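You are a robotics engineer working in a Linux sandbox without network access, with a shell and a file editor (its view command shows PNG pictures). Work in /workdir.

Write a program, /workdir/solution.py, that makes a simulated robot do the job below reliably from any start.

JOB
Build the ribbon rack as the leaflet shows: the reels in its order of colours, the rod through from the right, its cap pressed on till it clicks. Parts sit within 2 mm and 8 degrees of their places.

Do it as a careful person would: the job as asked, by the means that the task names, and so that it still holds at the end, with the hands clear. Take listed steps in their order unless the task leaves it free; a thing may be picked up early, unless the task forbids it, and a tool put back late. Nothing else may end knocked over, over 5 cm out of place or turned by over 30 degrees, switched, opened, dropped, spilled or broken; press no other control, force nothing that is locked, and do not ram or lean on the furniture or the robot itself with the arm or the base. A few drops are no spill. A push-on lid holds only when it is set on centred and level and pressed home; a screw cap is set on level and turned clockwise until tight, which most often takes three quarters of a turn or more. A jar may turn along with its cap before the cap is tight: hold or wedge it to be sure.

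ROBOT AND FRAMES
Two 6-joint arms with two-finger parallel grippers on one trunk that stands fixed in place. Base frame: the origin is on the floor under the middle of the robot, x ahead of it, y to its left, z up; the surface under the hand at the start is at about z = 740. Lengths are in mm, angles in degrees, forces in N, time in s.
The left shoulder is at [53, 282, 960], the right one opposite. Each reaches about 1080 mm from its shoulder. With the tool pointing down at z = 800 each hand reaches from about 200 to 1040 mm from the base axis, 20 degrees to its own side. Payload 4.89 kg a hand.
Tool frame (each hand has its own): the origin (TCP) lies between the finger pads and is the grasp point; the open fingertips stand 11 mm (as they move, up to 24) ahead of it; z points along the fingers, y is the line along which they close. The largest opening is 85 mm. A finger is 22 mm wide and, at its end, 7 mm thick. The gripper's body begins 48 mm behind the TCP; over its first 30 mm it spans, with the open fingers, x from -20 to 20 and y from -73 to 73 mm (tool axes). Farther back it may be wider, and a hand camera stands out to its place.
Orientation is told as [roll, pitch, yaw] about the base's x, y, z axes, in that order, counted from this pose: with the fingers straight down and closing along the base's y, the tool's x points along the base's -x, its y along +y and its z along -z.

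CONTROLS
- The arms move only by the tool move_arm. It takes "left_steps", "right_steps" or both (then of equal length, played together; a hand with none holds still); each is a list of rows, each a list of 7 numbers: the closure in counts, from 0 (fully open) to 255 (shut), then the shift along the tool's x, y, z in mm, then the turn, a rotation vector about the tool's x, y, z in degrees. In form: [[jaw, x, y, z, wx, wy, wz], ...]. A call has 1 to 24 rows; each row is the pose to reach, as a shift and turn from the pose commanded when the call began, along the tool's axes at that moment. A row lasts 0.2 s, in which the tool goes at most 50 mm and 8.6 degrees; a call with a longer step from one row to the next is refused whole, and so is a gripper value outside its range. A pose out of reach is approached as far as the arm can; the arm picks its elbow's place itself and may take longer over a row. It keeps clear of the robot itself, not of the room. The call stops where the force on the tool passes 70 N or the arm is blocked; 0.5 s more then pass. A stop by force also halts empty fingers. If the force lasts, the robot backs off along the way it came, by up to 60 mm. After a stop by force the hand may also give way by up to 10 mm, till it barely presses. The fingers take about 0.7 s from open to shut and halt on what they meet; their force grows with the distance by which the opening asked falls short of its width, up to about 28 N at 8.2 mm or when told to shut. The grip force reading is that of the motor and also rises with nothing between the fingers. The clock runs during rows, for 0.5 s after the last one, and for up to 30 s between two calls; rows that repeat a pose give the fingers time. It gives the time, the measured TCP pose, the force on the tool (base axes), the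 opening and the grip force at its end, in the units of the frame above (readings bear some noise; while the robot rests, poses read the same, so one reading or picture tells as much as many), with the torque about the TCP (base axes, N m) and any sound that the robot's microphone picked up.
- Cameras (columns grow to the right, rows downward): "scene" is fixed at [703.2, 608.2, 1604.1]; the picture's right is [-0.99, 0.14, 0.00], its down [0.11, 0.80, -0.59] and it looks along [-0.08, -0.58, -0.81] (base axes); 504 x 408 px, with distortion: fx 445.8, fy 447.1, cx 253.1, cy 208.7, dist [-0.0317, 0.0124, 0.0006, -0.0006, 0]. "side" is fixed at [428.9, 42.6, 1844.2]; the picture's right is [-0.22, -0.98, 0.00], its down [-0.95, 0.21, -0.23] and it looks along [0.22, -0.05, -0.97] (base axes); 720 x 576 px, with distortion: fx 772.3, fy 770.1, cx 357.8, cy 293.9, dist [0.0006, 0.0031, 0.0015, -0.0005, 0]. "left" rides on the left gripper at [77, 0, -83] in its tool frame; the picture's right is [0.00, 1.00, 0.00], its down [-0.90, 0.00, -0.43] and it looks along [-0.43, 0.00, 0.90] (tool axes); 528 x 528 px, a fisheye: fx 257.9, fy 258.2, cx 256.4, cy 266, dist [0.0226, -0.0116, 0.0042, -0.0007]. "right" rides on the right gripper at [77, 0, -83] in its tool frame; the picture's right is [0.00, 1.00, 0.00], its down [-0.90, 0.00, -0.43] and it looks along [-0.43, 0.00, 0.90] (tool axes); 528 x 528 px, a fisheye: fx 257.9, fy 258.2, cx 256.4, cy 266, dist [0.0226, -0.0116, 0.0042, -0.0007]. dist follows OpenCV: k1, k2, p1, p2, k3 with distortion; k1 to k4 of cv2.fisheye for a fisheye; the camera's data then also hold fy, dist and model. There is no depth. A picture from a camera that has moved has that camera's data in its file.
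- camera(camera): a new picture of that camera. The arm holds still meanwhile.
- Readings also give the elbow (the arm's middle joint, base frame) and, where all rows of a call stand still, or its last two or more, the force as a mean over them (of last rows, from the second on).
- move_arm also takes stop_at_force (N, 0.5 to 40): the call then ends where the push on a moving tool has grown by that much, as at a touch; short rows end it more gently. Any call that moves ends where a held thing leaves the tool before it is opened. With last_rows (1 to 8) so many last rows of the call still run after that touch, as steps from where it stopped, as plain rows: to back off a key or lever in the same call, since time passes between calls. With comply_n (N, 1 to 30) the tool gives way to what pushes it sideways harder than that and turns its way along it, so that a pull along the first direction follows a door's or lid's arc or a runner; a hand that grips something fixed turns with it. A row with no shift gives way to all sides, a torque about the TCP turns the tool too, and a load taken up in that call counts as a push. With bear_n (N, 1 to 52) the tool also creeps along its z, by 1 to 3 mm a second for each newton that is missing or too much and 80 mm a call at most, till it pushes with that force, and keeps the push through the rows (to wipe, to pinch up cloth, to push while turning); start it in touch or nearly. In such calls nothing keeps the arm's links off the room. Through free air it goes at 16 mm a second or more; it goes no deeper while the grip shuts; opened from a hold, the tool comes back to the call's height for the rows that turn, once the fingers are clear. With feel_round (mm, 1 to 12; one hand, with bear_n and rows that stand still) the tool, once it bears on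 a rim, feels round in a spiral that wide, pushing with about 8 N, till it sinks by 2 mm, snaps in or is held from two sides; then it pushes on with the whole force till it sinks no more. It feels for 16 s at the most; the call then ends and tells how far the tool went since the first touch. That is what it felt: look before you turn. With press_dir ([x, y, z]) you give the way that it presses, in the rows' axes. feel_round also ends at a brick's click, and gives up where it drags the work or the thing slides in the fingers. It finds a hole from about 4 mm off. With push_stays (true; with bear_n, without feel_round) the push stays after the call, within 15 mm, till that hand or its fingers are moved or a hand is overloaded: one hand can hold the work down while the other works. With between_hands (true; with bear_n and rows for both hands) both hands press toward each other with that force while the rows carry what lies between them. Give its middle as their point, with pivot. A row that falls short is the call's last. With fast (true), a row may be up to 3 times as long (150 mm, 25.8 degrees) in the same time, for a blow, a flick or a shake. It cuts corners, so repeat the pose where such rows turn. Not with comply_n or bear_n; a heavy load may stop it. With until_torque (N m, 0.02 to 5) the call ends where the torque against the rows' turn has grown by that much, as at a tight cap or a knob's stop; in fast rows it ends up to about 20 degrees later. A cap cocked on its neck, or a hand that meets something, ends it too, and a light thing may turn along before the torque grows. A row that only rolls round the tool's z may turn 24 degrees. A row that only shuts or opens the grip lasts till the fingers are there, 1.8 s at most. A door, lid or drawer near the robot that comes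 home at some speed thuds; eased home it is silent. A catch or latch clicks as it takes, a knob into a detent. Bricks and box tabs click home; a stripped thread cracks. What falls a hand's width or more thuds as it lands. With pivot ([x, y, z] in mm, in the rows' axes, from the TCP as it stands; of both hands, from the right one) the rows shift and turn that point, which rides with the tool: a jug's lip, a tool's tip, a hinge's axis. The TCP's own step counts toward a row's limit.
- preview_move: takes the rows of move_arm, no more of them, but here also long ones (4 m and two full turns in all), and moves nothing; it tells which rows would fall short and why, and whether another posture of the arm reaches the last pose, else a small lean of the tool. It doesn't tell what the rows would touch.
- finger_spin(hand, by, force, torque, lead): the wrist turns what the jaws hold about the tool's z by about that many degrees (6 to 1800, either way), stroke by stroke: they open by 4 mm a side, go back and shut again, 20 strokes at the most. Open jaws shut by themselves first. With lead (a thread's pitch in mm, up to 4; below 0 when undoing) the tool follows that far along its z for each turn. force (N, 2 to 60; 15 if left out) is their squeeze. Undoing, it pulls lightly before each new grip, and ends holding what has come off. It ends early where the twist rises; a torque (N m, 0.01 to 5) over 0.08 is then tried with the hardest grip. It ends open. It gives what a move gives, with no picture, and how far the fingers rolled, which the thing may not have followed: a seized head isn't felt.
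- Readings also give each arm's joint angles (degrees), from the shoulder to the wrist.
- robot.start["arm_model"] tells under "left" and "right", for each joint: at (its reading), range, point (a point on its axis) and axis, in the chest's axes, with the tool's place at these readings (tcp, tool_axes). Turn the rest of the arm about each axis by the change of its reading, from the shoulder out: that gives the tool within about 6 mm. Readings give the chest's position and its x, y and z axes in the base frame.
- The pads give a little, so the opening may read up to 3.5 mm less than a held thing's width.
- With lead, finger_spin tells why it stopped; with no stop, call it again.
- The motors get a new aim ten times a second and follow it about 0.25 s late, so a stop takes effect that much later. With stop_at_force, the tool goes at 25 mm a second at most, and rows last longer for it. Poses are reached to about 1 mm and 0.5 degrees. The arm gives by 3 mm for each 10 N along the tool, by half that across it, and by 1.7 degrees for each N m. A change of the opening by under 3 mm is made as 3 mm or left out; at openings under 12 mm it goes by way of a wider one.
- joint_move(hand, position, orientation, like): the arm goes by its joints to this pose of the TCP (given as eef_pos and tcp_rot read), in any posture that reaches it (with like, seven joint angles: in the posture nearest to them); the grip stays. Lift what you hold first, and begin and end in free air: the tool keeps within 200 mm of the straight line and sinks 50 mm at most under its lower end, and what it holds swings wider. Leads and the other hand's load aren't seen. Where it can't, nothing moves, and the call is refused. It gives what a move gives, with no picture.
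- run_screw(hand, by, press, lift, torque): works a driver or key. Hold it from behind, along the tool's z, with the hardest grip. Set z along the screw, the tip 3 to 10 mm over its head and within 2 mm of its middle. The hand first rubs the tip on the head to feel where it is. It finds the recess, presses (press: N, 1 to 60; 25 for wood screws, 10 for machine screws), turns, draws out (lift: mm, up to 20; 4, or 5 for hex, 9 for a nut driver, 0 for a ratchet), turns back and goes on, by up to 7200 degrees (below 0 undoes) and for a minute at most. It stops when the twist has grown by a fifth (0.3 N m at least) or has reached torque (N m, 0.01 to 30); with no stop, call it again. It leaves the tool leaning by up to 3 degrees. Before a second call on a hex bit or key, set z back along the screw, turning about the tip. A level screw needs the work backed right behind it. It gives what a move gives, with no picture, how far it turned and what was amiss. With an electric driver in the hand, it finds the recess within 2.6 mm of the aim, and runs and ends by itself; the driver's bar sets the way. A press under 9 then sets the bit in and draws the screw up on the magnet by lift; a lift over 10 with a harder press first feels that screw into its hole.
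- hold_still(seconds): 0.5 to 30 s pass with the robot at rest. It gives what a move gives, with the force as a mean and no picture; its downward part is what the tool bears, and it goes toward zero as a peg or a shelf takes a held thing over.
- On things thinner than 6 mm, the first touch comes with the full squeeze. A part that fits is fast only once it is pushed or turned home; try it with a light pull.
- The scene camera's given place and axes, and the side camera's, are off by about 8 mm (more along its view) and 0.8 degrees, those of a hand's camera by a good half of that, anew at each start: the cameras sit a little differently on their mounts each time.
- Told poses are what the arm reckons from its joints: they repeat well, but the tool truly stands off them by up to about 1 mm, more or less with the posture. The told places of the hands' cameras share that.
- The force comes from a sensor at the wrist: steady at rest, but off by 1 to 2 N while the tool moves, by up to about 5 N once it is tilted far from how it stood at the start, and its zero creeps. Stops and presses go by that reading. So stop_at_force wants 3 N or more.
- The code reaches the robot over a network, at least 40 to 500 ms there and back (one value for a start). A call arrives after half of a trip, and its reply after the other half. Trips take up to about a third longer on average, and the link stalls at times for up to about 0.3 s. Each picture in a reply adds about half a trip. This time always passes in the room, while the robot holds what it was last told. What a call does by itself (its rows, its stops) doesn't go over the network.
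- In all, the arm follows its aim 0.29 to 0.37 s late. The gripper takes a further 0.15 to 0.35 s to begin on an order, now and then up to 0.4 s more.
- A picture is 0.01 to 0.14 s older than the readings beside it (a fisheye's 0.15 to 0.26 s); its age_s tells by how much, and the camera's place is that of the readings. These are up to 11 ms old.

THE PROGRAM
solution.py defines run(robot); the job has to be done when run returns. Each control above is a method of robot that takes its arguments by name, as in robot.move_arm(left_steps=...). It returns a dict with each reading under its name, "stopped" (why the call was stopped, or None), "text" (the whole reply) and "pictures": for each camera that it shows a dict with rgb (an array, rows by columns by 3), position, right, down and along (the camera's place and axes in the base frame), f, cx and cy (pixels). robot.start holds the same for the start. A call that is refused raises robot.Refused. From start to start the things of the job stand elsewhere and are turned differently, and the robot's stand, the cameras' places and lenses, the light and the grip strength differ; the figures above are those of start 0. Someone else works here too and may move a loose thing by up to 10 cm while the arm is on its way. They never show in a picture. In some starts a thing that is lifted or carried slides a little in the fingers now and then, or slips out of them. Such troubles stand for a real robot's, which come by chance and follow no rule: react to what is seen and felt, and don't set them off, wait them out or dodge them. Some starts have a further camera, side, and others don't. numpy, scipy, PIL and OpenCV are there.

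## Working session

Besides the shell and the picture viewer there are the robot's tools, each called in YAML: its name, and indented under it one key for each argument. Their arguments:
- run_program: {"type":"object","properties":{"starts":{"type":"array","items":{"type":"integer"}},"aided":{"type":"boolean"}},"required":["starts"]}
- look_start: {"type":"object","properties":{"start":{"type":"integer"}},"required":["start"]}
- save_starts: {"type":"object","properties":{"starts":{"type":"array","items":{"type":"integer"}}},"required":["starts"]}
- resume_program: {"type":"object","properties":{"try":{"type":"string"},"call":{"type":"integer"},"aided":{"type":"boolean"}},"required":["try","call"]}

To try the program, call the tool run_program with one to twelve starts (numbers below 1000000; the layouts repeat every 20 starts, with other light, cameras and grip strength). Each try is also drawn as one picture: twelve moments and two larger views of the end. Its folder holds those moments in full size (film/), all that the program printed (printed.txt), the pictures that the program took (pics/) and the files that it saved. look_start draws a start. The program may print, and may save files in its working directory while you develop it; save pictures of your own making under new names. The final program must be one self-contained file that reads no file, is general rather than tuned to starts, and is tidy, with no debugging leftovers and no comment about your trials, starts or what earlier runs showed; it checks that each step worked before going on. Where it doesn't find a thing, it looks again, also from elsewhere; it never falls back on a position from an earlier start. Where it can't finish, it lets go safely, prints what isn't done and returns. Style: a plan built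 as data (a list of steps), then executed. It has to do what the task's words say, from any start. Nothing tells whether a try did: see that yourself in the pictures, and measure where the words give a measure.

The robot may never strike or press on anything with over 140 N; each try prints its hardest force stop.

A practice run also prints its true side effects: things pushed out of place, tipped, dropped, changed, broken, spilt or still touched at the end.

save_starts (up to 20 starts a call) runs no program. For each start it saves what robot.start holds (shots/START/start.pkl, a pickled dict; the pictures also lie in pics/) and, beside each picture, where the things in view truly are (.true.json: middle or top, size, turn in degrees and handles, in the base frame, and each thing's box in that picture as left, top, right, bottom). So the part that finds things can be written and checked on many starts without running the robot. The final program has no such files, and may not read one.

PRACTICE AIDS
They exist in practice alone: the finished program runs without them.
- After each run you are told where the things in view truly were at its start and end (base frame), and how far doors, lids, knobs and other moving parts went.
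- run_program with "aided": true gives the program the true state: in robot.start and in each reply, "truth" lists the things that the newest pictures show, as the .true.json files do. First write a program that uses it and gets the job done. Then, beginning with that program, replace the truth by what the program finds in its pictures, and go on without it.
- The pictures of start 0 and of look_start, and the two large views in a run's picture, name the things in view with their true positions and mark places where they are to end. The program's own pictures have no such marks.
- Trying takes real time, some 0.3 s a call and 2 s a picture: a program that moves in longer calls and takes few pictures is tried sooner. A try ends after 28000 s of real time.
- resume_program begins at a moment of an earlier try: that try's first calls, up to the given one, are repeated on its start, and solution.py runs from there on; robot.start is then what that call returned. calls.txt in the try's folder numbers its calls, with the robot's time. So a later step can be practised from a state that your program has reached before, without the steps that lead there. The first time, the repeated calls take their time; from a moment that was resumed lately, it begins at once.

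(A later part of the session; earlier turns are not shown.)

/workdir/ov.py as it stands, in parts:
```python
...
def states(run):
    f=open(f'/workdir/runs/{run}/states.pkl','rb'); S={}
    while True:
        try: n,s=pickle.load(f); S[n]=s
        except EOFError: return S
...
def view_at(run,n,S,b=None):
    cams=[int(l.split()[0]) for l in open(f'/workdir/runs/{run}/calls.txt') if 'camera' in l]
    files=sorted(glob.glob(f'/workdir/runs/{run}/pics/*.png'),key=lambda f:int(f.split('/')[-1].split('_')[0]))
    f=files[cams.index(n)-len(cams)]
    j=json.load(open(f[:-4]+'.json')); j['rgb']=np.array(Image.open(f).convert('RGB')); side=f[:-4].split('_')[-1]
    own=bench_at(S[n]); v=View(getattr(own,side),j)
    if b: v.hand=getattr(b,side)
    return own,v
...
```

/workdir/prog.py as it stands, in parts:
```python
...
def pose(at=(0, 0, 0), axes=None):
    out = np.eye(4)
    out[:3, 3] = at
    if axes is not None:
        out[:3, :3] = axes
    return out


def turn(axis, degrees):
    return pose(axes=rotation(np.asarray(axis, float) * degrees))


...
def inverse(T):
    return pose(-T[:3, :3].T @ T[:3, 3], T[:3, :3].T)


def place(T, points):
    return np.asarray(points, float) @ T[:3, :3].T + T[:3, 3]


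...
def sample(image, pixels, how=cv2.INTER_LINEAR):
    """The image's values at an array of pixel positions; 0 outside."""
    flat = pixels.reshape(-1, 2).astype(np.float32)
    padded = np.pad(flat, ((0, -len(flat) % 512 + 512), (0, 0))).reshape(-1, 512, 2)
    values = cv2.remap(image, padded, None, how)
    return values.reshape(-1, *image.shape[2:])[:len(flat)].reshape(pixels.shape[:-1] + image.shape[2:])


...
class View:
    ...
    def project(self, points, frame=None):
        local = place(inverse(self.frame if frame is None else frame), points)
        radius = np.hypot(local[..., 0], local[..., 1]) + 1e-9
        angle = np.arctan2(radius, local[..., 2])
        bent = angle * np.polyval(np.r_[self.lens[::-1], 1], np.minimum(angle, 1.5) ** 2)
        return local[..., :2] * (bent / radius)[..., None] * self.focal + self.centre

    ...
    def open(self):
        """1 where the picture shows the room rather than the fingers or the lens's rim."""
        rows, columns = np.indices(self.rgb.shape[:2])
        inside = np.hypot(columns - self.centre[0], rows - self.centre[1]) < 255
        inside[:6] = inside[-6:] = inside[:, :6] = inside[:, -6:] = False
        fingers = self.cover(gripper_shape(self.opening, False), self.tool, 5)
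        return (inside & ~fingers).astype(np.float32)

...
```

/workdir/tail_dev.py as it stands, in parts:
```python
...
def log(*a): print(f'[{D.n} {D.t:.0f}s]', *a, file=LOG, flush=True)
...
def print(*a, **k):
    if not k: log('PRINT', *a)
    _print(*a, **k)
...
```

```bash
cd /workdir && cut -c1-230 runs/011_start60/log.txt | head -110
```

```text
[300 0s] STEP rod cpu 0
[300 0s]   grip rod right c1.8 t0/0 s88
[302 733s]   sight rod m1.37 q0.39 n39 moved[ 2.6 -1.   0. ] 0.9deg cpu0.1 
[304 738s]   sight rod m1.16 q0.31 n26 moved[0.5 0.  0.1] 0.1deg cpu0.1 
[305 740s]   fingers right 0 -> 7.6
[311 753s]   held rod m1.11 q0.62 n136 moved[ 0.   0.8 -4.8] 1.1deg cpu0.3  w 7.6
[311 753s]   sight base m1.26 q0.73 n1145 moved[ 0.6 -0.1  0.4] 0.2deg cpu0.9 err[0.6 0.2 0.2]
[317 765s]   held rod m1.07 q0.59 n134 moved[0.  0.  0.2] 0.1deg cpu0.3  w 7.6
[317 765s]   sight base m1.26 q0.73 n1146 moved[ 0.1  0.4 -0. ] 0.1deg cpu0.8 err[0.6 0.6 0.1]
[322 775s]   sight base m1.55 q0.81 n933 moved[-1.3 -0.4 -0.3] 0.3deg cpu0.4 err[-0.6  0.2 -0.2]
[324 779s]   sight base m1.51 q0.80 n927 moved[ 0.  -0.  -0.1] 0.2deg cpu0.3 err[-0.5  0.1 -0.3]
[326 784s]   sight base m1.50 q0.79 n922 moved[ 0.2  0.  -0.3] 0.3deg cpu0.3 err[-0.2  0.2 -0.6]
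[328 788s]   sight base m1.31 q0.65 n757 moved[ 0.8  0.2 -1.4] 0.5deg cpu0.3 err[ 0.7  0.5 -2. ]
[329 791s]   fingers right 14 -> 14.5
[340 822s]   sight base m1.20 q0.58 n1074 moved[-0.   1.2  1.3] 0.9deg cpu0.7 err[ 0.6  1.4 -0.7]
[340 822s]   shows rod True q0.63 n48 [ 1.4 -0.3  0.1] 
[340 822s] STEP cap cpu 8
[340 822s]   grip cap left c6.5 t49/41 s0
[344 837s]   sight cap m1.97 q0.80 n39 moved[-0.1  1.9  0.1] 0.0deg cpu0.1 
[346 841s]   sight cap m1.85 q0.82 n28 moved[-0.2 -0.2  0.2] 0.0deg cpu0.1 
[347 844s]   fingers left 0 -> 20.7
[353 864s]   held cap m1.83 q0.95 n19 moved[-0.   0.3 -0.5] 1.9deg cpu0.1  w 20.7
[353 864s]   sight base m1.41 q0.76 n528 moved[-1.4 -1.3  0.1] 0.4deg cpu0.3 err[-0.9  0.3 -0.5]
[355 866s]   held cap m1.88 q1.00 n20 moved[-0.  -0.  -0.8] 0.3deg cpu0.1  w 20.7
[355 866s]   sight base m1.41 q0.75 n544 moved[-0.1  0.4 -0.1] 0.1deg cpu0.3 err[-1.   0.6 -0.6]
[357 873s]   ! stopped in row 14 (left hand): the force on the tool changed by as much as  [] ('left', array([738.1, 118.8, 803.2]), array([ 0.3,  2.3, -0.7]))
[358 875s]   fingers left 28 -> 28.3
[362 884s]   ! stopped in row 7 (left hand): the force on the tool changed by as much as w [] ('left', array([738. , 122.4, 803.4]), array([-0.5,  1.6,  0.3]))
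[363 886s]   !  [] ('left', array([738. , 124.3, 803.4]), array([-0.5,  0.5,  0. ])) ('right', array([ 714.8, -178.3,  801.4]), array([ 0. ,  1.3, -1.7]))
[364 887s]   !  [] ('left', array([738.3, 123.5, 803.4]), array([-0.2,  0.4,  0.1])) ('right', array([ 714.5, -177.2,  801.1]), array([ 0. ,  0.9, -1.7]))
[365 889s]   !  [] ('left', array([738.4, 122.4, 803.4]), array([-0.6,  0.8,  0.3])) ('right', array([ 715.3, -176.7,  801.4]), array([ 0.1,  0.8, -1.6]))
[366 890s]   !  [] ('left', array([738.2, 122.6, 803.5]), array([-0.4,  0.7,  0. ])) ('right', array([ 714.6, -176. ,  801.4]), array([ 0. ,  0.5, -1.7]))
[367 892s]   !  [] ('left', array([738.1, 122.4, 803.6]), array([-0.4,  3.9,  0.7])) ('right', array([ 715.1, -175.9,  801.4]), array([-0.3, -3. , -1.6]))
[368 893s]   !  [] ('left', array([738.4, 122.1, 803.6]), array([-0.3,  6.2,  0.4])) ('right', array([ 715.1, -176. ,  801.4]), array([-0.5, -4.8, -1.6]))
[369 894s]   !  [] ('left', array([738.2, 122. , 803.6]), array([0.1, 7.4, 0.3])) ('right', array([ 715.3, -176. ,  801.2]), array([-0.3, -5.8, -1.7]))
[370 896s]   !  [] ('left', array([738.5, 122. , 803.6]), array([-0.1,  9.9,  0.5])) ('right', array([ 715.6, -175.8,  801.3]), array([-1. , -8.6, -1.2]))
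[371 897s]   !  ['heard: snap'] ('left', array([738.5, 122.2, 804.1]), array([ 0. , 10.5,  1. ])) ('right', array([ 715.7, -175. ,  801.2]), array([-0.6, -9. , -1.5]))
[372 899s]   !  [] ('left', array([738.6, 121.7, 803.9]), array([-0.3, 13.4,  2.3])) ('right', array([ 715.5, -175.4,  801.2]), array([ -0.9, -12.4,  -0.6]))
[373 900s]   !  [] ('left', array([738.7, 121.7, 803.9]), array([ 0.1, 13. ,  2.2])) ('right', array([ 715.5, -175.4,  801.2]), array([ -0.7, -12. ,  -0.9]))
[374 902s]   !  [] ('left', array([738.5, 121.4, 804.1]), array([ 0.5, 17.1,  0.9])) ('right', array([ 716.1, -175.4,  801.2]), array([ -1. , -15.7,  -1. ]))
[375 903s]   !  [] ('left', array([738.6, 121.7, 804.1]), array([ 0.6, 17.7,  1. ])) ('right', array([ 716.2, -175.1,  801.2]), array([ -1.1, -17.2,  -1. ]))
[376 905s]   !  [] ('left', array([738.7, 121.7, 804. ]), array([ 0.7, 20.9,  2.9])) ('right', array([ 716.1, -175. ,  801.3]), array([ -0.7, -20.2,  -0.7]))
[377 906s]   !  [] ('left', array([739. , 121.4, 804.1]), array([-0.1, 22.6,  3. ])) ('right', array([ 715.9, -175.2,  801.3]), array([ -1.5, -21.2,  -0.3]))
[378 908s]   !  [] ('left', array([739. , 121.5, 804.1]), array([ 1.2, 24.9,  3. ])) ('right', array([ 716.1, -175.1,  801.3]), array([ -1.6, -23.8,  -0.3]))
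[379 909s]   !  [] ('left', array([739.5, 121.6, 804. ]), array([ 0.8, 27.1,  3.2])) ('right', array([ 715.9, -175. ,  801.3]), array([ -1.8, -26.4,  -0.2]))
[380 910s]   !  [] ('left', array([739.3, 121.7, 804. ]), array([ 1.4, 28.6,  3.1])) ('right', array([ 716.4, -174.8,  801.5]), array([ -2.1, -27.9,   0. ]))
[381 912s]   !  [] ('left', array([739.4, 121.7, 804. ]), array([ 1. , 30.8,  3.2])) ('right', array([ 716.5, -174.7,  801.5]), array([ -2.3, -30.3,   0.2]))
[382 914s]   !  [] ('left', array([739.5, 121.6, 804. ]), array([ 1.3, 34.1,  3.5])) ('right', array([ 716.3, -174.8,  801.5]), array([ -2. , -33. ,   0.1]))
[383 915s]   !  [] ('left', array([739.5, 121.3, 804.1]), array([ 2.1, 37. ,  3.8])) ('right', array([ 716.7, -175. ,  801.5]), array([ -3.2, -35.3,   0.6]))
[384 916s]   !  [] ('left', array([739.5, 121.4, 804.1]), array([ 1.6, 37.1,  3.4])) ('right', array([ 716.8, -174.9,  801.5]), array([ -3.1, -36.3,   0.6]))
[385 918s]   !  [] ('left', array([739.9, 121.4, 804.1]), array([ 1.1, 40.2,  3.7])) ('right', array([ 716.5, -174.8,  801.5]), array([ -2.9, -38.8,   0.8]))
[386 919s]   !  [] ('left', array([739.8, 121.4, 804.1]), array([ 2. , 42.2,  3.4])) ('right', array([ 716.7, -174.7,  801.5]), array([ -3.4, -42.1,   1. ]))
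[387 921s]   !  [] ('left', array([739.7, 121.4, 804.2]), array([ 3. , 44.5,  3.6])) ('right', array([ 716.7, -174.8,  801.5]), array([ -3.9, -43.3,   1.3]))
[388 922s]   !  [] ('left', array([739.8, 121.5, 804.2]), array([ 1.7, 47.5,  3.7])) ('right', array([ 716.8, -174.6,  801.5]), array([ -4.5, -46.8,   2.1]))
[389 924s]   !  [] ('left', array([739.9, 121.7, 804.2]), array([ 2. , 48. ,  3.6])) ('right', array([ 716.7, -174.4,  801.5]), array([ -4.4, -48.9,   1.3]))
[390 925s]   !  [] ('left', array([740. , 121.5, 804.2]), array([ 1.9, 50.5,  3.8])) ('right', array([ 716.7, -174.5,  801.5]), array([ -4.3, -49.4,   1.6]))
[391 927s]   !  [] ('left', array([740. , 121.5, 804.3]), array([ 2.5, 54.5,  4. ])) ('right', array([ 716.8, -174.5,  801.6]), array([ -5.1, -53.3,   2.1]))
[392 928s]   !  [] ('left', array([738.2, 129.3, 803.6]), array([-0.4, -0.1, -0.1])) ('right', array([ 714.3, -183. ,  801.6]), array([ 0.5,  0.8, -1.1]))
[394 928s]   sight base m0.88 q0.58 n385 moved[ 1.1 -0.2  0.9] 0.3deg cpu0.6 err[0.1 0.4 0.3]
[394 928s]   shows cap False q0.15 n3 [ 0.5  0.  -0. ] 
[400 948s]   sight base m1.29 q0.65 n1234 moved[-0.4 -0.2 -0.7] 0.1deg cpu0.7 err[-0.4  0.2 -0.4]
[400 948s]   shows cap True q0.78 n66 [-0.3 -0.7  0.1] 
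[400 948s] STEP ruler cpu 12
[400 948s]   grip ruler right c2.4 t0/5 s5
[404 965s]   sight ruler m2.34 q1.00 n144 moved[ 0.3 -0.1  0.4] 0.1deg cpu0.1 
[406 970s]   sight ruler m2.24 q1.00 n111 moved[-0.2  0.1  0.1] 0.0deg cpu0.1 
[407 972s]   fingers right 0 -> 17.9
[409 975s]   held ruler m1.50 q0.94 n81 moved[-0.5  0.1  1.5] 0.5deg cpu0.1  w 17.9
[409 975s]   sight base m0.94 q0.50 n252 moved[0.1 1.1 0.8] 0.4deg cpu0.3 err[-0.3  1.1  0.4]
[411 980s]   ! stopped in row 7 (right hand): the force on the tool changed by as much as  [] ('right', array([672.3, -24.1, 795.2]), array([ 0. ,  0.6, -2.2]))
[413 982s]   held ruler m1.60 q0.99 n87 moved[ 0.1  0.1 -0.9] 0.2deg cpu0.1  w 17.9
[413 982s]   sight base m1.00 q0.57 n282 moved[-0.4  0.2 -0. ] 0.4deg cpu0.3 err[-0.5  1.3  0.4]
[415 987s]   ! stopped in row 8 (right hand): the force on the tool changed by as much as  [] ('right', array([671.4, -23.3, 795.8]), array([-0.5,  1.3, -1.6]))
[417 988s]   held ruler m1.55 q0.95 n82 moved[-0.  -0.   0.4] 0.4deg cpu0.1  w 17.9
[417 988s]   sight base m0.99 q0.55 n280 moved[ 0.1 -0.1 -0.3] 0.3deg cpu0.3 err[-0.3  1.1  0.1]
[419 993s]   ! stopped in row 7 (right hand): the force on the tool changed by as much as  [] ('right', array([671.5, -23.8, 795.3]), array([ 0.2, -0.2, -1.7]))
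[421 995s]   held ruler m1.58 q0.98 n86 moved[ 0.   0.  -0.2] 0.2deg cpu0.1  w 17.9
[421 995s]   sight base m1.00 q0.57 n285 moved[ 0.  -0.1 -0. ] 0.3deg cpu0.3 err[-0.3  0.9  0.1]
[423 1000s]   ! stopped in row 8 (right hand): the force on the tool changed by as much as  [] ('right', array([671.7, -22.3, 795.9]), array([-0.1,  1.2, -0.7]))
[425 1002s]   held ruler m1.56 q0.99 n85 moved[-0.  -0.1  0.5] 0.4deg cpu0.1  w 17.9
[425 1002s]   sight base m0.96 q0.55 n272 moved[-0.1 -0.1  0. ] 0.1deg cpu0.3 err[-0.3  0.8  0.2]
[427 1007s]   ! stopped in row 7 (right hand): the force on the tool changed by as much as  [] ('right', array([672.1, -23.5, 795.4]), array([-0.3,  0.1, -0.2]))
[429 1009s]   held ruler m1.60 q1.00 n86 moved[ 0.   0.1 -0.2] 0.2deg cpu0.1  w 17.9
[429 1009s]   sight base m0.98 q0.57 n285 moved[-0.1  0.1 -0.1] 0.2deg cpu0.3 err[-0.4  1.   0.1]
[431 1014s]   ! stopped in row 7 (right hand): the force on the tool changed by as much as  [] ('right', array([672. , -23.4, 795.1]), array([-0.1, -0.4, -1.2]))
[433 1015s]   held ruler m1.56 q0.98 n84 moved[ 0.  -0.   0.1] 0.2deg cpu0.1  w 17.9
[433 1015s]   sight base m0.98 q0.57 n285 moved[-0.1  0.1  0.3] 0.1deg cpu0.3 err[-0.4  1.2  0.3]
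[436 1023s]   fingers right 24 -> 23.9
[438 1025s]   sight base m1.05 q0.55 n366 moved[ 0.3 -0.4 -0.5] 0.5deg cpu0.3 err[-0.2  0.6 -0.2]
[438 1025s]   shows ruler True q1.00 n139 [0.6 0.9 0.6] 
[438 1025s] STEP the last check cpu 20
[443 1040s]   sight base m1.33 q0.67 n1562 moved[ 0.1 -0.6 -0.3] 0.8deg cpu0.7 err[-0.2  0.3 -0.5]
[448 1056s]   sight base m1.25 q0.59 n1363 moved[0.3 1.  0.5] 0.6deg cpu0.7 err[-0.  1.  0.]
[448 1056s]   shows left cheek True q0.90 n174 [ 0.4 -0.1  1.1] err[-0.1  0.5 -0.4]
[448 1056s]   shows right cheek True q0.86 n167 [ 0.7  0.1 -0.9] err[-1.1  0.7  0.9]
[448 1056s]   shows divider 1 True q0.61 n71 [ 0.9 -0.   0. ] err[ 0.3  1.1 -1. ]
[448 1056s]   shows divider 2 True q0.62 n76 [ 0.7 -0.   0.1] err[-0.2  0.3 -0.4]
[448 1056s]   shows divider 3 True q0.84 n105 [ 0.5 -0.   0.1] err[-0.7  0.8  0.1]
[448 1056s]   shows divider 4 True q0.87 n98 [0.4 0.  0. ] err[-0.2  0.4  0.4]
[448 1056s]   shows divider 5 True q0.75 n94 [ 0.1 -0.1 -0.2] err[-0.8  0.2  0.6]
[448 1056s]   shows divider 6 True q0.74 n90 [ 0.3 -0.1 -0.6] err[-1.4  0.   0.7]
[448 1056s]   shows red reel True q0.79 n183 [ 1.4 -0.2  1.1] err[ 0.4  0.2 -0.2]
[448 1056s]   shows orange reel True q0.69 n159 [ 1.8 -0.2  0.6] err[-0.1  0.1 -0.2]
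[453 1071s]   sight base m1.35 q0.68 n1554 moved[-0.5 -0.   0.2] 0.5deg cpu0.7 err[-0.5  1.2  0.2]
[453 1071s]   shows orange reel True q0.87 n114 [ 1.3 -0.1  0.3] err[-0.6  0.5  0.1]
[453 1071s]   shows yellow reel True q0.70 n157 [ 0.3  0.2 -0.3] err[-0.8 -0.3  0.8]
[453 1071s]   shows green reel True q0.61 n143 [-0.1  0.2 -0.2] err[-0.2 -1.6  1. ]
[453 1071s]   shows blue reel True q0.55 n131 [-1.2  0.3 -0.2] err[-0.6 -0.2  0.3]
[453 1071s]   shows purple reel True q0.58 n135 [-0.9  0.3 -0.3] err[-1.1 -1.1  0.3]
[453 1071s]   shows pink reel True q0.71 n177 [-2.1  0.1 -0.6] err[-1.7  0.3  1.3]
```

View /workdir/runs/011_start60/film.png

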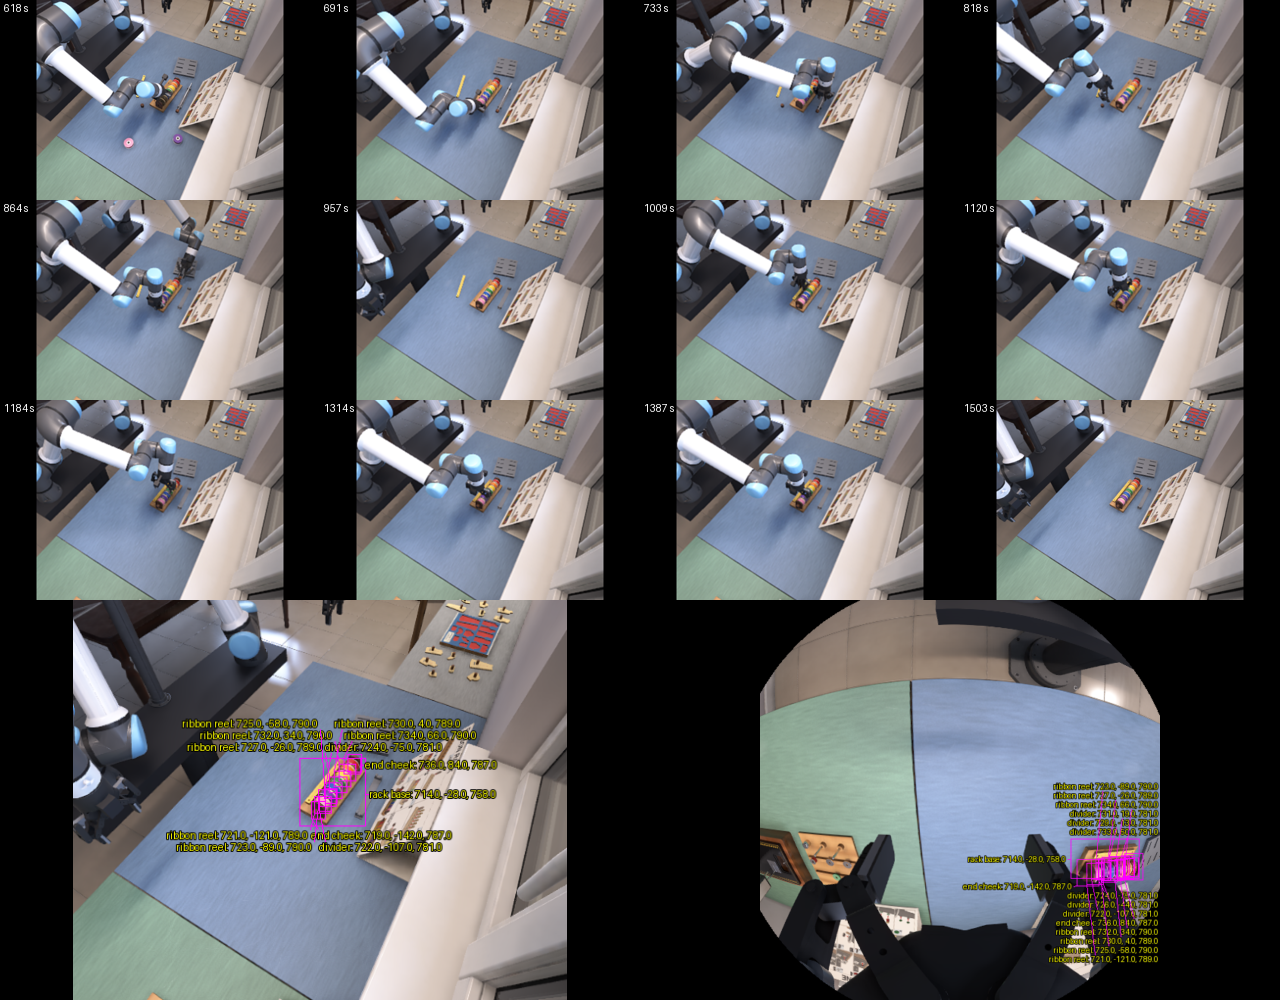

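```bash
cd /workdir; ls runs/011_start60/pics | head; cat > tr.py <<'EOF'
# usage: tr.py RUN : true rack-frame offsets of plates and reels whenever they change (aided runs)
from ov import *
run=glob.glob(f'/workdir/runs/{sys.argv[1]}*')[0].split('/')[-1]; S=states(run); last=None
for n in sorted(S):
    T=S[n]['readings'].get('truth')
    if not T: continue
    base=[q for q in T if q['name']=='rack base']
    if not base: continue
    if n==sorted(S)[5] : print(base[0])
    c=np.array(base[0]['centre']); yaw=base[0].get('turn',base[0].get('yaw'))
    B=inverse(pose((c[0],c[1],740))@turn(Z,yaw))
    out=[]
    for name,off in(('ribbon reel',0),('divider',.5)):
        P=np.array([place(B,q['centre']) for q in T if q['name']==name and 'centre' in q]).reshape(-1,3); P=P[np.abs(P[:,1]-13)<8]; P=P[np.argsort(P[:,0])]
        out.append(' '.join(f"{(p[0]/31.8+off-round(p[0]/31.8+off))*31.8:+.1f}/{p[2]:.0f}" for p in P))
    s=f'{c} {yaw} | '+' | '.join(out)
    if s!=last: print(n,s)
    last=s
EOF
export OMP_NUM_THREADS=1 OPENBLAS_NUM_THREADS=1; python3 tr.py 011 | cut -c1-260 | head -50
```

```text
348_right.json
348_right.png
351_right.json
351_right.png
353_right.json
353_right.png
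357_left.json
357_left.png
359_left.json
359_left.png
300 [714. -28. 758.] -94.0 | +0.2/50 +0.5/50 -0.2/50 +0.1/50 -0.6/50 +0.6/50 -0.1/50 | +0.4/41 -0.4/41 -0.0/41 +0.2/41 +0.6/41 -0.3/41
{'name': 'rack base', 'centre': [714.0, -28.0, 758.0], 'size': [254.0, 106.0, 36.0], 'yaw': -94.0, 'tilt': 0, 'foot_top_z': [740.0, 776.0]}
323 [714. -28. 758.] -94.0 | +0.2/50 +0.5/50 -0.2/50 +0.1/50 -0.6/50 +0.6/50 -0.1/50 | +0.4/41 -0.4/41 -0.0/41 +0.2/41 +0.6/41 -0.2/41
325 [714. -28. 758.] -94.0 | +0.2/50 +0.5/50 -0.2/50 +0.1/50 -0.6/50 -0.4/50 -0.1/50 | +0.4/41 -0.4/41 -0.0/41 +0.2/41 -0.4/41 -1.2/41
327 [714. -28. 758.] -94.0 | +0.2/50 +0.5/50 -1.2/50 -2.9/49 -2.6/50 -3.4/50 -3.0/49 | +0.4/41 -0.4/41 -1.0/41 -1.8/41 -1.4/41 -2.2/41
329 [714. -28. 758.] -94.0 | +0.2/50 +0.5/50 -0.2/50 -2.9/49 -2.6/50 -3.4/50 -3.0/49 | +0.4/41 -0.4/41 -1.0/41 -1.8/41 -1.5/41 -2.2/41
334 [714. -28. 758.] -94.0 | +0.2/50 +0.5/50 -0.2/49 -2.9/49 -2.6/50 -3.4/50 -3.0/49 | +0.4/41 -0.4/41 -1.0/41 -1.8/41 -1.5/41 -2.2/41
357 [714. -28. 758.] -94.0 | +0.2/50 +0.5/50 -0.2/49 -2.9/49 -2.6/50 -3.4/50 -3.0/49 | +0.4/41 -0.4/41 -1.0/41 -1.8/41 -1.4/41 -1.2/41
372 [714. -28. 758.] -94.0 | +0.2/50 +0.5/50 -0.2/49 -2.9/49 -2.6/50 -3.4/50 -3.0/49 | +0.4/41 -0.4/41 -1.0/41 -0.8/41 -1.4/41 -1.2/41
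373 [714. -28. 758.] -94.0 | +0.2/50 +0.5/50 -0.2/49 -2.9/49 -2.6/50 -3.4/50 -3.0/49 | +0.4/41 -0.4/41 -1.0/41 -0.8/41 -1.5/41 -1.2/41
375 [714. -28. 758.] -94.0 | +0.2/50 +0.5/50 -0.2/49 -2.9/49 -2.6/50 -3.4/50 -3.0/49 | +0.4/41 -0.4/41 -1.0/41 -1.8/41 -1.5/41 -1.2/41
377 [714. -28. 758.] -94.0 | +0.2/50 +0.5/50 -0.2/49 -2.9/49 -2.6/50 -3.4/50 -3.0/49 | +0.4/41 -0.4/41 -1.0/41 -0.8/41 -1.5/41 -1.2/41
379 [714. -28. 758.] -94.0 | +0.2/50 +0.5/50 -0.2/49 -2.9/49 -2.6/50 -3.4/50 -3.0/49 | +0.4/41 -0.4/41 -1.0/41 -1.8/41 -1.5/41 -1.2/41
380 [714. -28. 758.] -94.0 | +0.2/50 +0.5/50 -0.2/49 -2.9/49 -2.6/50 -3.4/50 -3.0/49 | +0.4/41 -0.4/41 -1.0/41 -1.8/41 -1.5/41 -1.3/41
382 [714. -28. 758.] -94.0 | +0.2/50 +0.5/50 -0.2/49 -2.9/49 -2.6/50 -3.4/50 -3.0/49 | +0.4/41 -0.4/41 -1.0/41 -0.8/41 -1.5/41 -1.3/41
383 [714. -28. 758.] -94.0 | +0.2/50 +0.5/50 -0.2/49 -2.9/49 -2.6/50 -3.4/50 -3.0/49 | +0.4/41 +0.6/41 -1.1/41 -0.8/41 -1.5/41 -1.3/41
386 [714. -28. 758.] -94.0 | +0.2/50 +0.5/50 -0.2/49 -2.9/49 -2.6/50 -3.4/50 -3.0/49 | +0.4/41 -0.4/41 -1.1/41 -0.8/41 -1.5/41 -1.3/41
388 [714. -28. 758.] -94.0 | +0.2/50 +0.5/50 -0.2/49 -2.9/49 -2.6/50 -3.4/50 -3.1/49 | +0.4/41 -0.4/41 -1.1/41 -0.8/41 -1.5/41 -1.3/41
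389 [714. -28. 758.] -94.0 | +0.2/50 +0.5/50 -0.2/49 -2.9/49 -2.6/50 -3.4/50 -3.1/49 | +0.4/41 -0.4/41 -1.1/41 -1.8/41 -1.5/41 -1.3/41
390 [714. -28. 758.] -94.0 | +0.2/50 +0.5/50 -0.2/49 -2.9/49 -2.6/50 -3.4/50 -3.1/49 | +0.4/41 -0.4/41 -1.1/41 -0.8/41 -1.5/41 -1.3/41
427 [714. -28. 758.] -94.0 | +0.2/50 +0.5/50 -1.2/49 -2.9/49 -2.6/50 -3.4/50 -3.1/49 | +0.4/41 -0.4/41 -0.1/41 -0.8/41 -1.5/41 -1.3/41
```

```bash
cd /workdir && export OMP_NUM_THREADS=1 OPENBLAS_NUM_THREADS=1; cat > t_z.py <<'EOF'
from ov import *
run='011_start60'; S=states(run)
for n in (322,324,326,328,330,340,400):
    T=S[n]['readings'].get('truth'); print(n, S[n]['readings']['right_force'])
    print('   ',[(q['centre'][1],q['centre'][2],q['yaw'],q['tilt'],q['foot_top_z']) for q in sorted(T,key=lambda q:-q['centre'][1]) if q['name']=='ribbon reel'][2:])
    print('   ',[(q['centre'][1],q['tilt'],q['foot_top_z']) for q in sorted(T,key=lambda q:-q['centre'][1]) if q['name'] in('divider','end cheek')])
ims=[]
for n in (324,326,328):
    b,v=view_at(run,n,S)
    p=v.project(place(b.base.pose,(40,13,50))).astype(int)
    im=v.rgb[max(0,p[1]-80):p[1]+80,max(0,p[0]-130):p[0]+130]
    ims.append(cv2.resize(im[::-1,::-1,::-1],(1040,640),interpolation=cv2.INTER_CUBIC))
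b,v=view_at('010_start60',298,states('010_start60')); 
cv2.imwrite('v/a.png',np.vstack([np.hstack(ims[:2]),np.hstack([ims[2],cv2.resize(v.rgb[100:420,:,::-1],(1040,640))])]))
EOF
python3 t_z.py; sed -n '318,330p' runs/011_start60/calls.txt
```

```text
322 [-0.2, 0.9, -1.4]
    [(3.0, 790.0, 176.0, 90, [752.0, 828.0]), (-29.0, 790.0, -4.0, 90, [757.0, 822.0]), (-60.0, 790.0, 176.0, 90, [754.0, 826.0]), (-93.0, 790.0, 176.0, 90, [755.0, 825.0]), (-124.0, 790.0, -4.0, 90, [753.0, 826.0])]
    [(84.0, 0, [748.0, 826.0]), (50.0, 0, [748.0, 814.0]), (19.0, 0, [748.0, 814.0]), (-13.0, 0, [748.0, 814.0]), (-45.0, 0, [748.0, 814.0]), (-77.0, 0, [748.0, 814.0]), (-108.0, 0, [748.0, 814.0]), (-142.0, 0, [748.0, 826.0])]
324 [0.2, 0.9, -2.3]
    [(3.0, 790.0, 176.0, 90, [752.0, 828.0]), (-29.0, 790.0, -4.0, 90, [757.0, 822.0]), (-60.0, 790.0, 176.0, 90, [754.0, 826.0]), (-93.0, 790.0, 176.0, 90, [755.0, 825.0]), (-124.0, 790.0, -4.0, 90, [753.0, 826.0])]
    [(84.0, 0, [748.0, 826.0]), (50.0, 0, [748.0, 814.0]), (19.0, 0, [748.0, 814.0]), (-13.0, 0, [748.0, 814.0]), (-45.0, 0, [748.0, 814.0]), (-77.0, 0, [748.0, 814.0]), (-108.0, 0, [748.0, 814.0]), (-141.0, 1, [748.0, 826.0])]
326 [0.7, 1.0, -3.1]
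    [(3.0, 790.0, 176.0, 90, [752.0, 828.0]), (-29.0, 790.0, -4.0, 90, [757.0, 822.0]), (-60.0, 790.0, 176.0, 90, [754.0, 826.0]), (-92.0, 790.0, 176.0, 90, [755.0, 825.0]), (-124.0, 790.0, -4.0, 90, [753.0, 827.0])]
    [(84.0, 0, [748.0, 826.0]), (50.0, 0, [748.0, 814.0]), (19.0, 0, [748.0, 814.0]), (-13.0, 0, [748.0, 814.0]), (-45.0, 0, [748.0, 814.0]), (-76.0, 1, [748.0, 814.0]), (-107.0, 2, [748.0, 815.0]), (-140.0, 2, [748.0, 827.0])]
328 [0.3, 0.7, -2.3]
    [(4.0, 790.0, 176.0, 90, [752.0, 827.0]), (-26.0, 789.0, -4.0, 90, [758.0, 821.0]), (-58.0, 790.0, 176.0, 90, [754.0, 826.0]), (-89.0, 790.0, 176.0, 90, [755.0, 825.0]), (-121.0, 789.0, -4.0, 90, [752.0, 827.0])]
    [(84.0, 0, [748.0, 826.0]), (50.0, 0, [748.0, 814.0]), (19.0, 0, [748.0, 814.0]), (-12.0, 3, [748.0, 815.0]), (-43.0, 4, [748.0, 815.0]), (-75.0, 4, [748.0, 815.0]), (-106.0, 4, [748.0, 815.0]), (-140.0, 4, [748.0, 827.0])]
330 [-0.2, 0.3, -1.8]
    [(3.0, 790.0, 176.0, 90, [752.0, 827.0]), (-26.0, 789.0, -4.0, 90, [757.0, 821.0]), (-58.0, 790.0, 176.0, 90, [754.0, 826.0]), (-89.0, 790.0, 176.0, 90, [755.0, 825.0]), (-121.0, 789.0, -4.0, 90, [752.0, 827.0])]
    [(84.0, 0, [748.0, 826.0]), (50.0, 0, [748.0, 814.0]), (19.0, 0, [748.0, 814.0]), (-12.0, 1, [748.0, 814.0]), (-43.0, 4, [748.0, 814.0]), (-75.0, 3, [748.0, 814.0]), (-106.0, 4, [748.0, 814.0]), (-142.0, 0, [748.0, 826.0])]
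340 [-0.2, -0.1, -1.6]
    [(3.0, 789.0, 176.0, 90, [752.0, 827.0]), (-26.0, 789.0, -4.0, 90, [758.0, 821.0]), (-58.0, 790.0, 176.0, 90, [754.0, 826.0]), (-89.0, 790.0, 176.0, 90, [755.0, 825.0]), (-121.0, 789.0, -4.0, 90, [752.0, 827.0])]
    [(84.0, 0, [748.0, 826.0]), (50.0, 0, [748.0, 814.0]), (19.0, 0, [748.0, 814.0]), (-12.0, 3, [748.0, 814.0]), (-43.0, 4, [748.0, 814.0]), (-75.0, 4, [748.0, 814.0]), (-106.0, 4, [748.0, 814.0]), (-142.0, 0, [748.0, 826.0])]
400 [0.4, 1.4, -1.8]
    [(3.0, 789.0, 176.0, 90, [752.0, 827.0]), (-26.0, 789.0, -4.0, 90, [758.0, 821.0]), (-58.0, 790.0, 176.0, 90, [754.0, 826.0]), (-89.0, 790.0, 176.0, 90, [755.0, 825.0]), (-121.0, 789.0, -4.0, 90, [752.0, 827.0])]
    [(84.0, 0, [748.0, 826.0]), (50.0, 0, [748.0, 814.0]), (19.0, 0, [748.0, 814.0]), (-12.0, 1, [748.0, 814.0]), (-44.0, 2, [748.0, 814.0]), (-75.0, 3, [748.0, 814.0]), (-107.0, 2, [748.0, 814.0]), (-142.0, 0, [748.0, 826.0])]
318 768.8 s move_arm
319 771.7 s move_arm
320 772.0 s camera
321 774.8 s move_arm
322 775.2 s camera
323 779.2 s move_arm
324 779.7 s camera
325 783.8 s move_arm
326 784.2 s camera
327 788.4 s move_arm
328 788.7 s camera
329 791.0 s move_arm
330 793.4 s move_arm
```

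View /workdir/v/a.png

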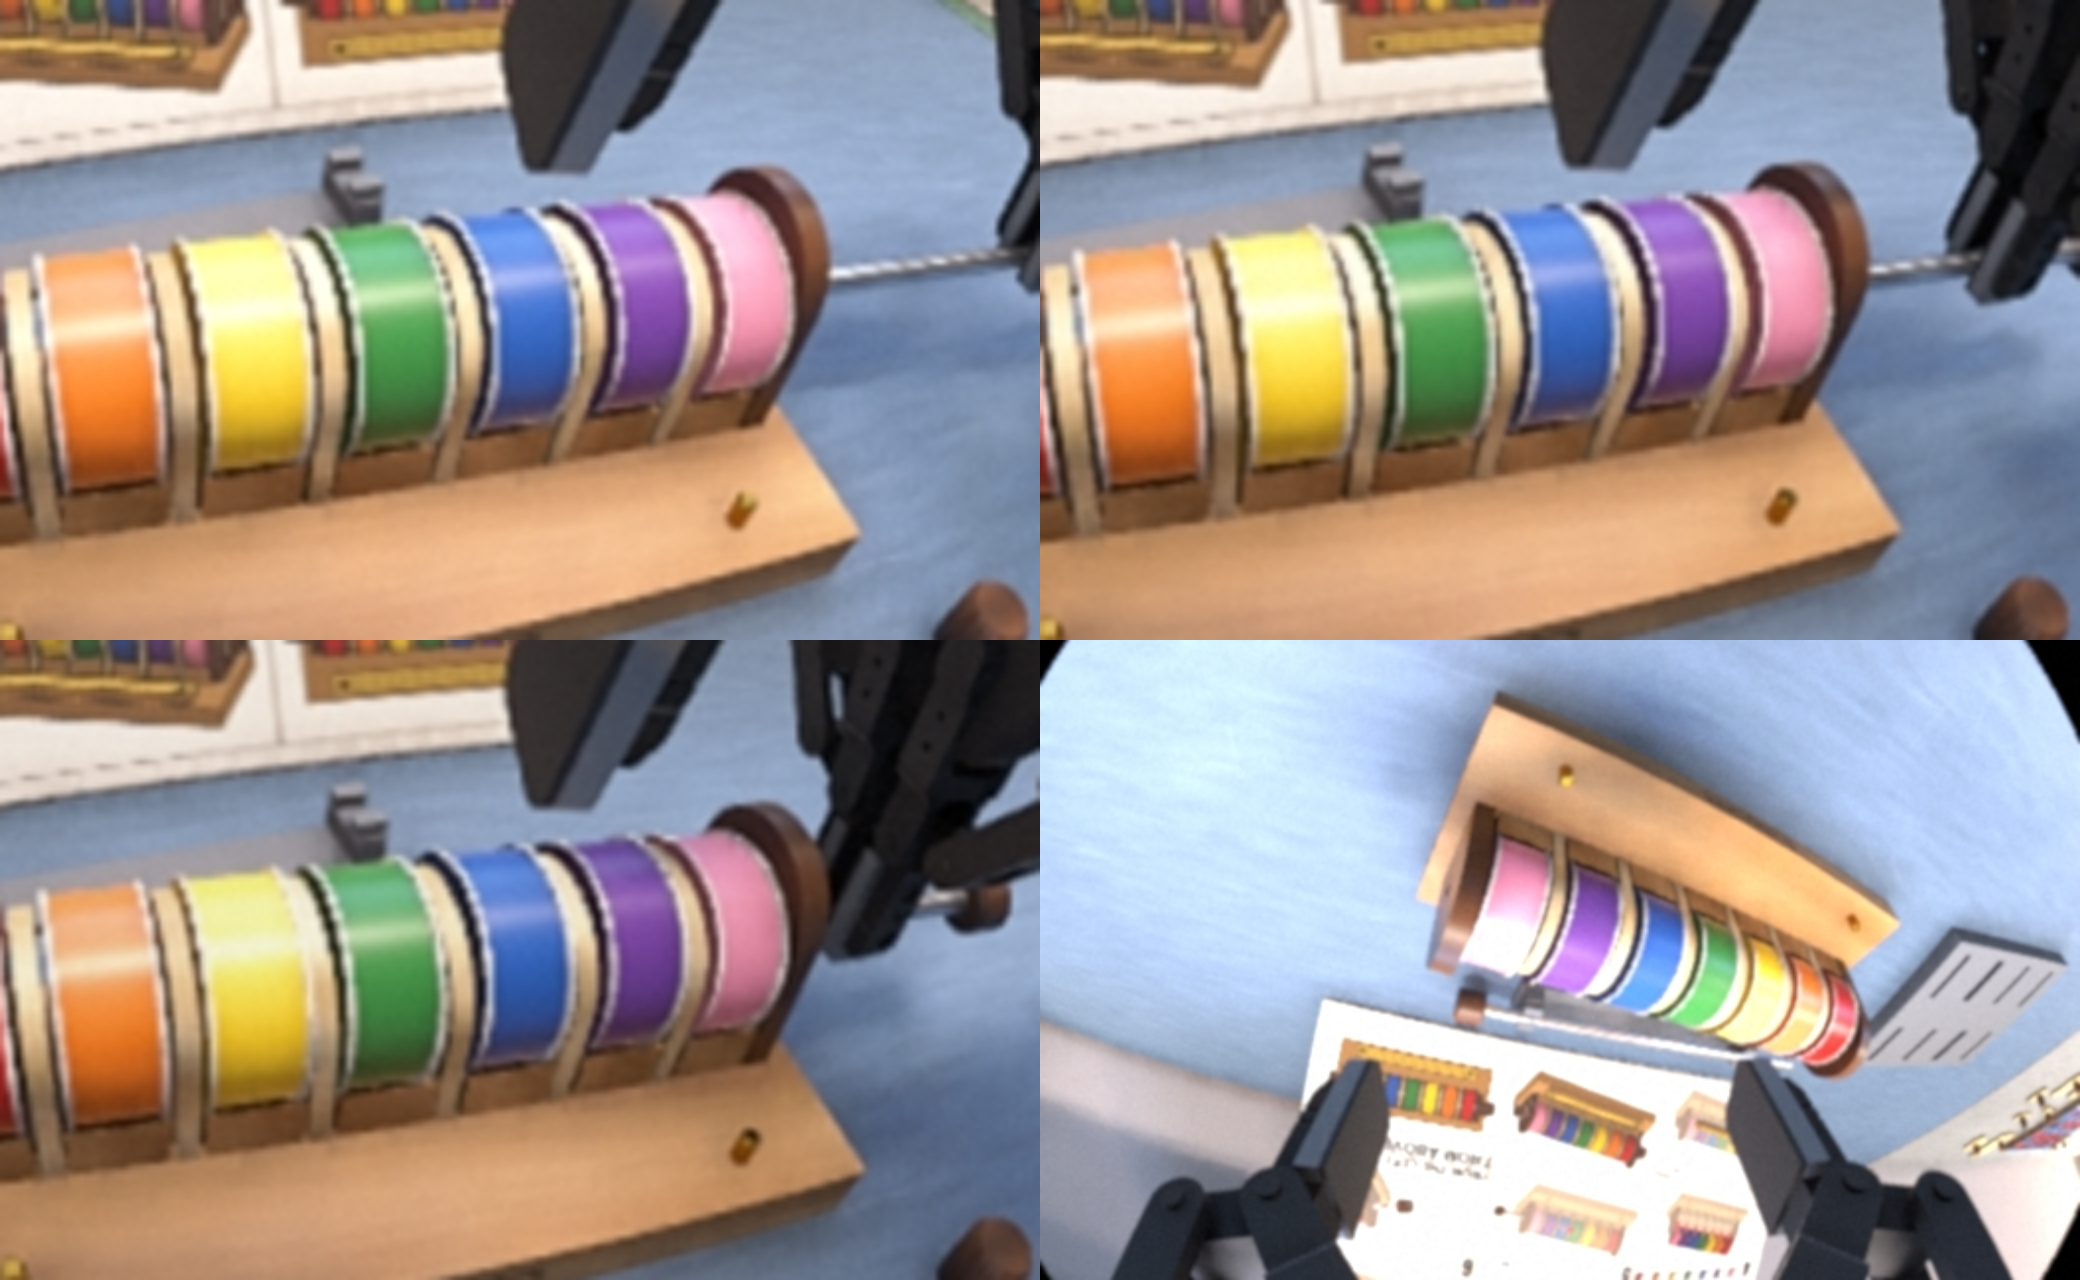

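```bash
cd /workdir && export OMP_NUM_THREADS=1 OPENBLAS_NUM_THREADS=1; grep -n "reel" runs/010_start60/log.txt | head -12 | cut -c1-140; cat > t_z.py <<'EOF'
from ov import *
ims=[]
for run in ('009_start60','010_start60'):
  S=states(run); L=[l for l in open(f'runs/{run}/log.txt') if ('sight' in l or 'held' in l) and 'reel' in l]
  for l in L[:6]:
    n=int(l[1:].split()[0]); name=' '.join(l.split(']')[1].split()[1:3])
    b,v=view_at(run,n,S); t=b.things[name]
    side=1 if place(inverse(t.pose),v.eye)[0]>0 else -1
    g=np.linspace(-15,15,450); yy,zz=np.meshgrid(g,g)
    P=place(t.pose,np.dstack([np.full_like(yy,11*side),yy,zz]))
    im=sample(v.rgb,v.project(P),cv2.INTER_CUBIC)[...,::-1].copy()
    for r in(4.75,6,11): 
        for a in range(0,360,20): cv2.circle(im,(int(225+15*r*np.cos(np.radians(a))),int(225+15*r*np.sin(np.radians(a)))),1,(0,255,0),-1)
    cv2.putText(im,f'{n} {norm(v.eye-t.pose[:3,3]):.0f}',(5,20),0,.7,(0,255,255),2); ims.append(im)
cv2.imwrite('v/a.png',np.vstack([np.hstack(ims[i:i+4]) for i in (0,4,8)]))
EOF
python3 t_z.py
```

```text
1:[259 0s] STEP purple reel cpu 0
2:[259 0s]   grip purple reel right c5.9 t49/41 s0
3:[262 627s]   sight purple reel m1.85 q0.76 n78 moved[1.1 1.8 0.2] 0.0deg cpu0.1 err[-0.9  0.6  0.3]
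4:[264 631s]   sight purple reel m1.28 q0.68 n46 moved[-0.3 -0.3  0.4] 0.1deg cpu0.1 err[-1.2  0.3  0.7]
6:[268 642s]   held purple reel m1.23 q0.77 n48 moved[-1.   0.1  1.6] 0.0deg cpu0.1 err[-1.5  0.3  3. ] w 54.1
8:[270 645s]   held purple reel m1.21 q0.76 n47 moved[ 0.1 -0.  -0.1] 0.0deg cpu0.1 err[-0.7  0.3  2.7] w 54.1
13:[275 656s]   shows purple reel True q0.93 n65 [ 0.4 -0.1  0.1] err[-0.7  0.1  0.4]
14:[275 656s] STEP pink reel cpu 3
15:[275 656s]   grip pink reel right c5.8 t45/45 s0
16:[278 667s]   sight pink reel m1.81 q0.79 n81 moved[0.9 0.4 0.3] 0.1deg cpu0.1 err[0.5 0.8 0.6]
17:[280 671s]   sight pink reel m1.89 q0.78 n46 moved[ 0.1  0.2 -0.1] 0.0deg cpu0.1 err[0.6 1.1 0.5]
19:[283 680s]   held pink reel m1.10 q0.71 n44 moved[ 0.3  0.4 -0.3] 1.5deg cpu0.1 err[-0.3  0.9  1.8] w 53.6
```

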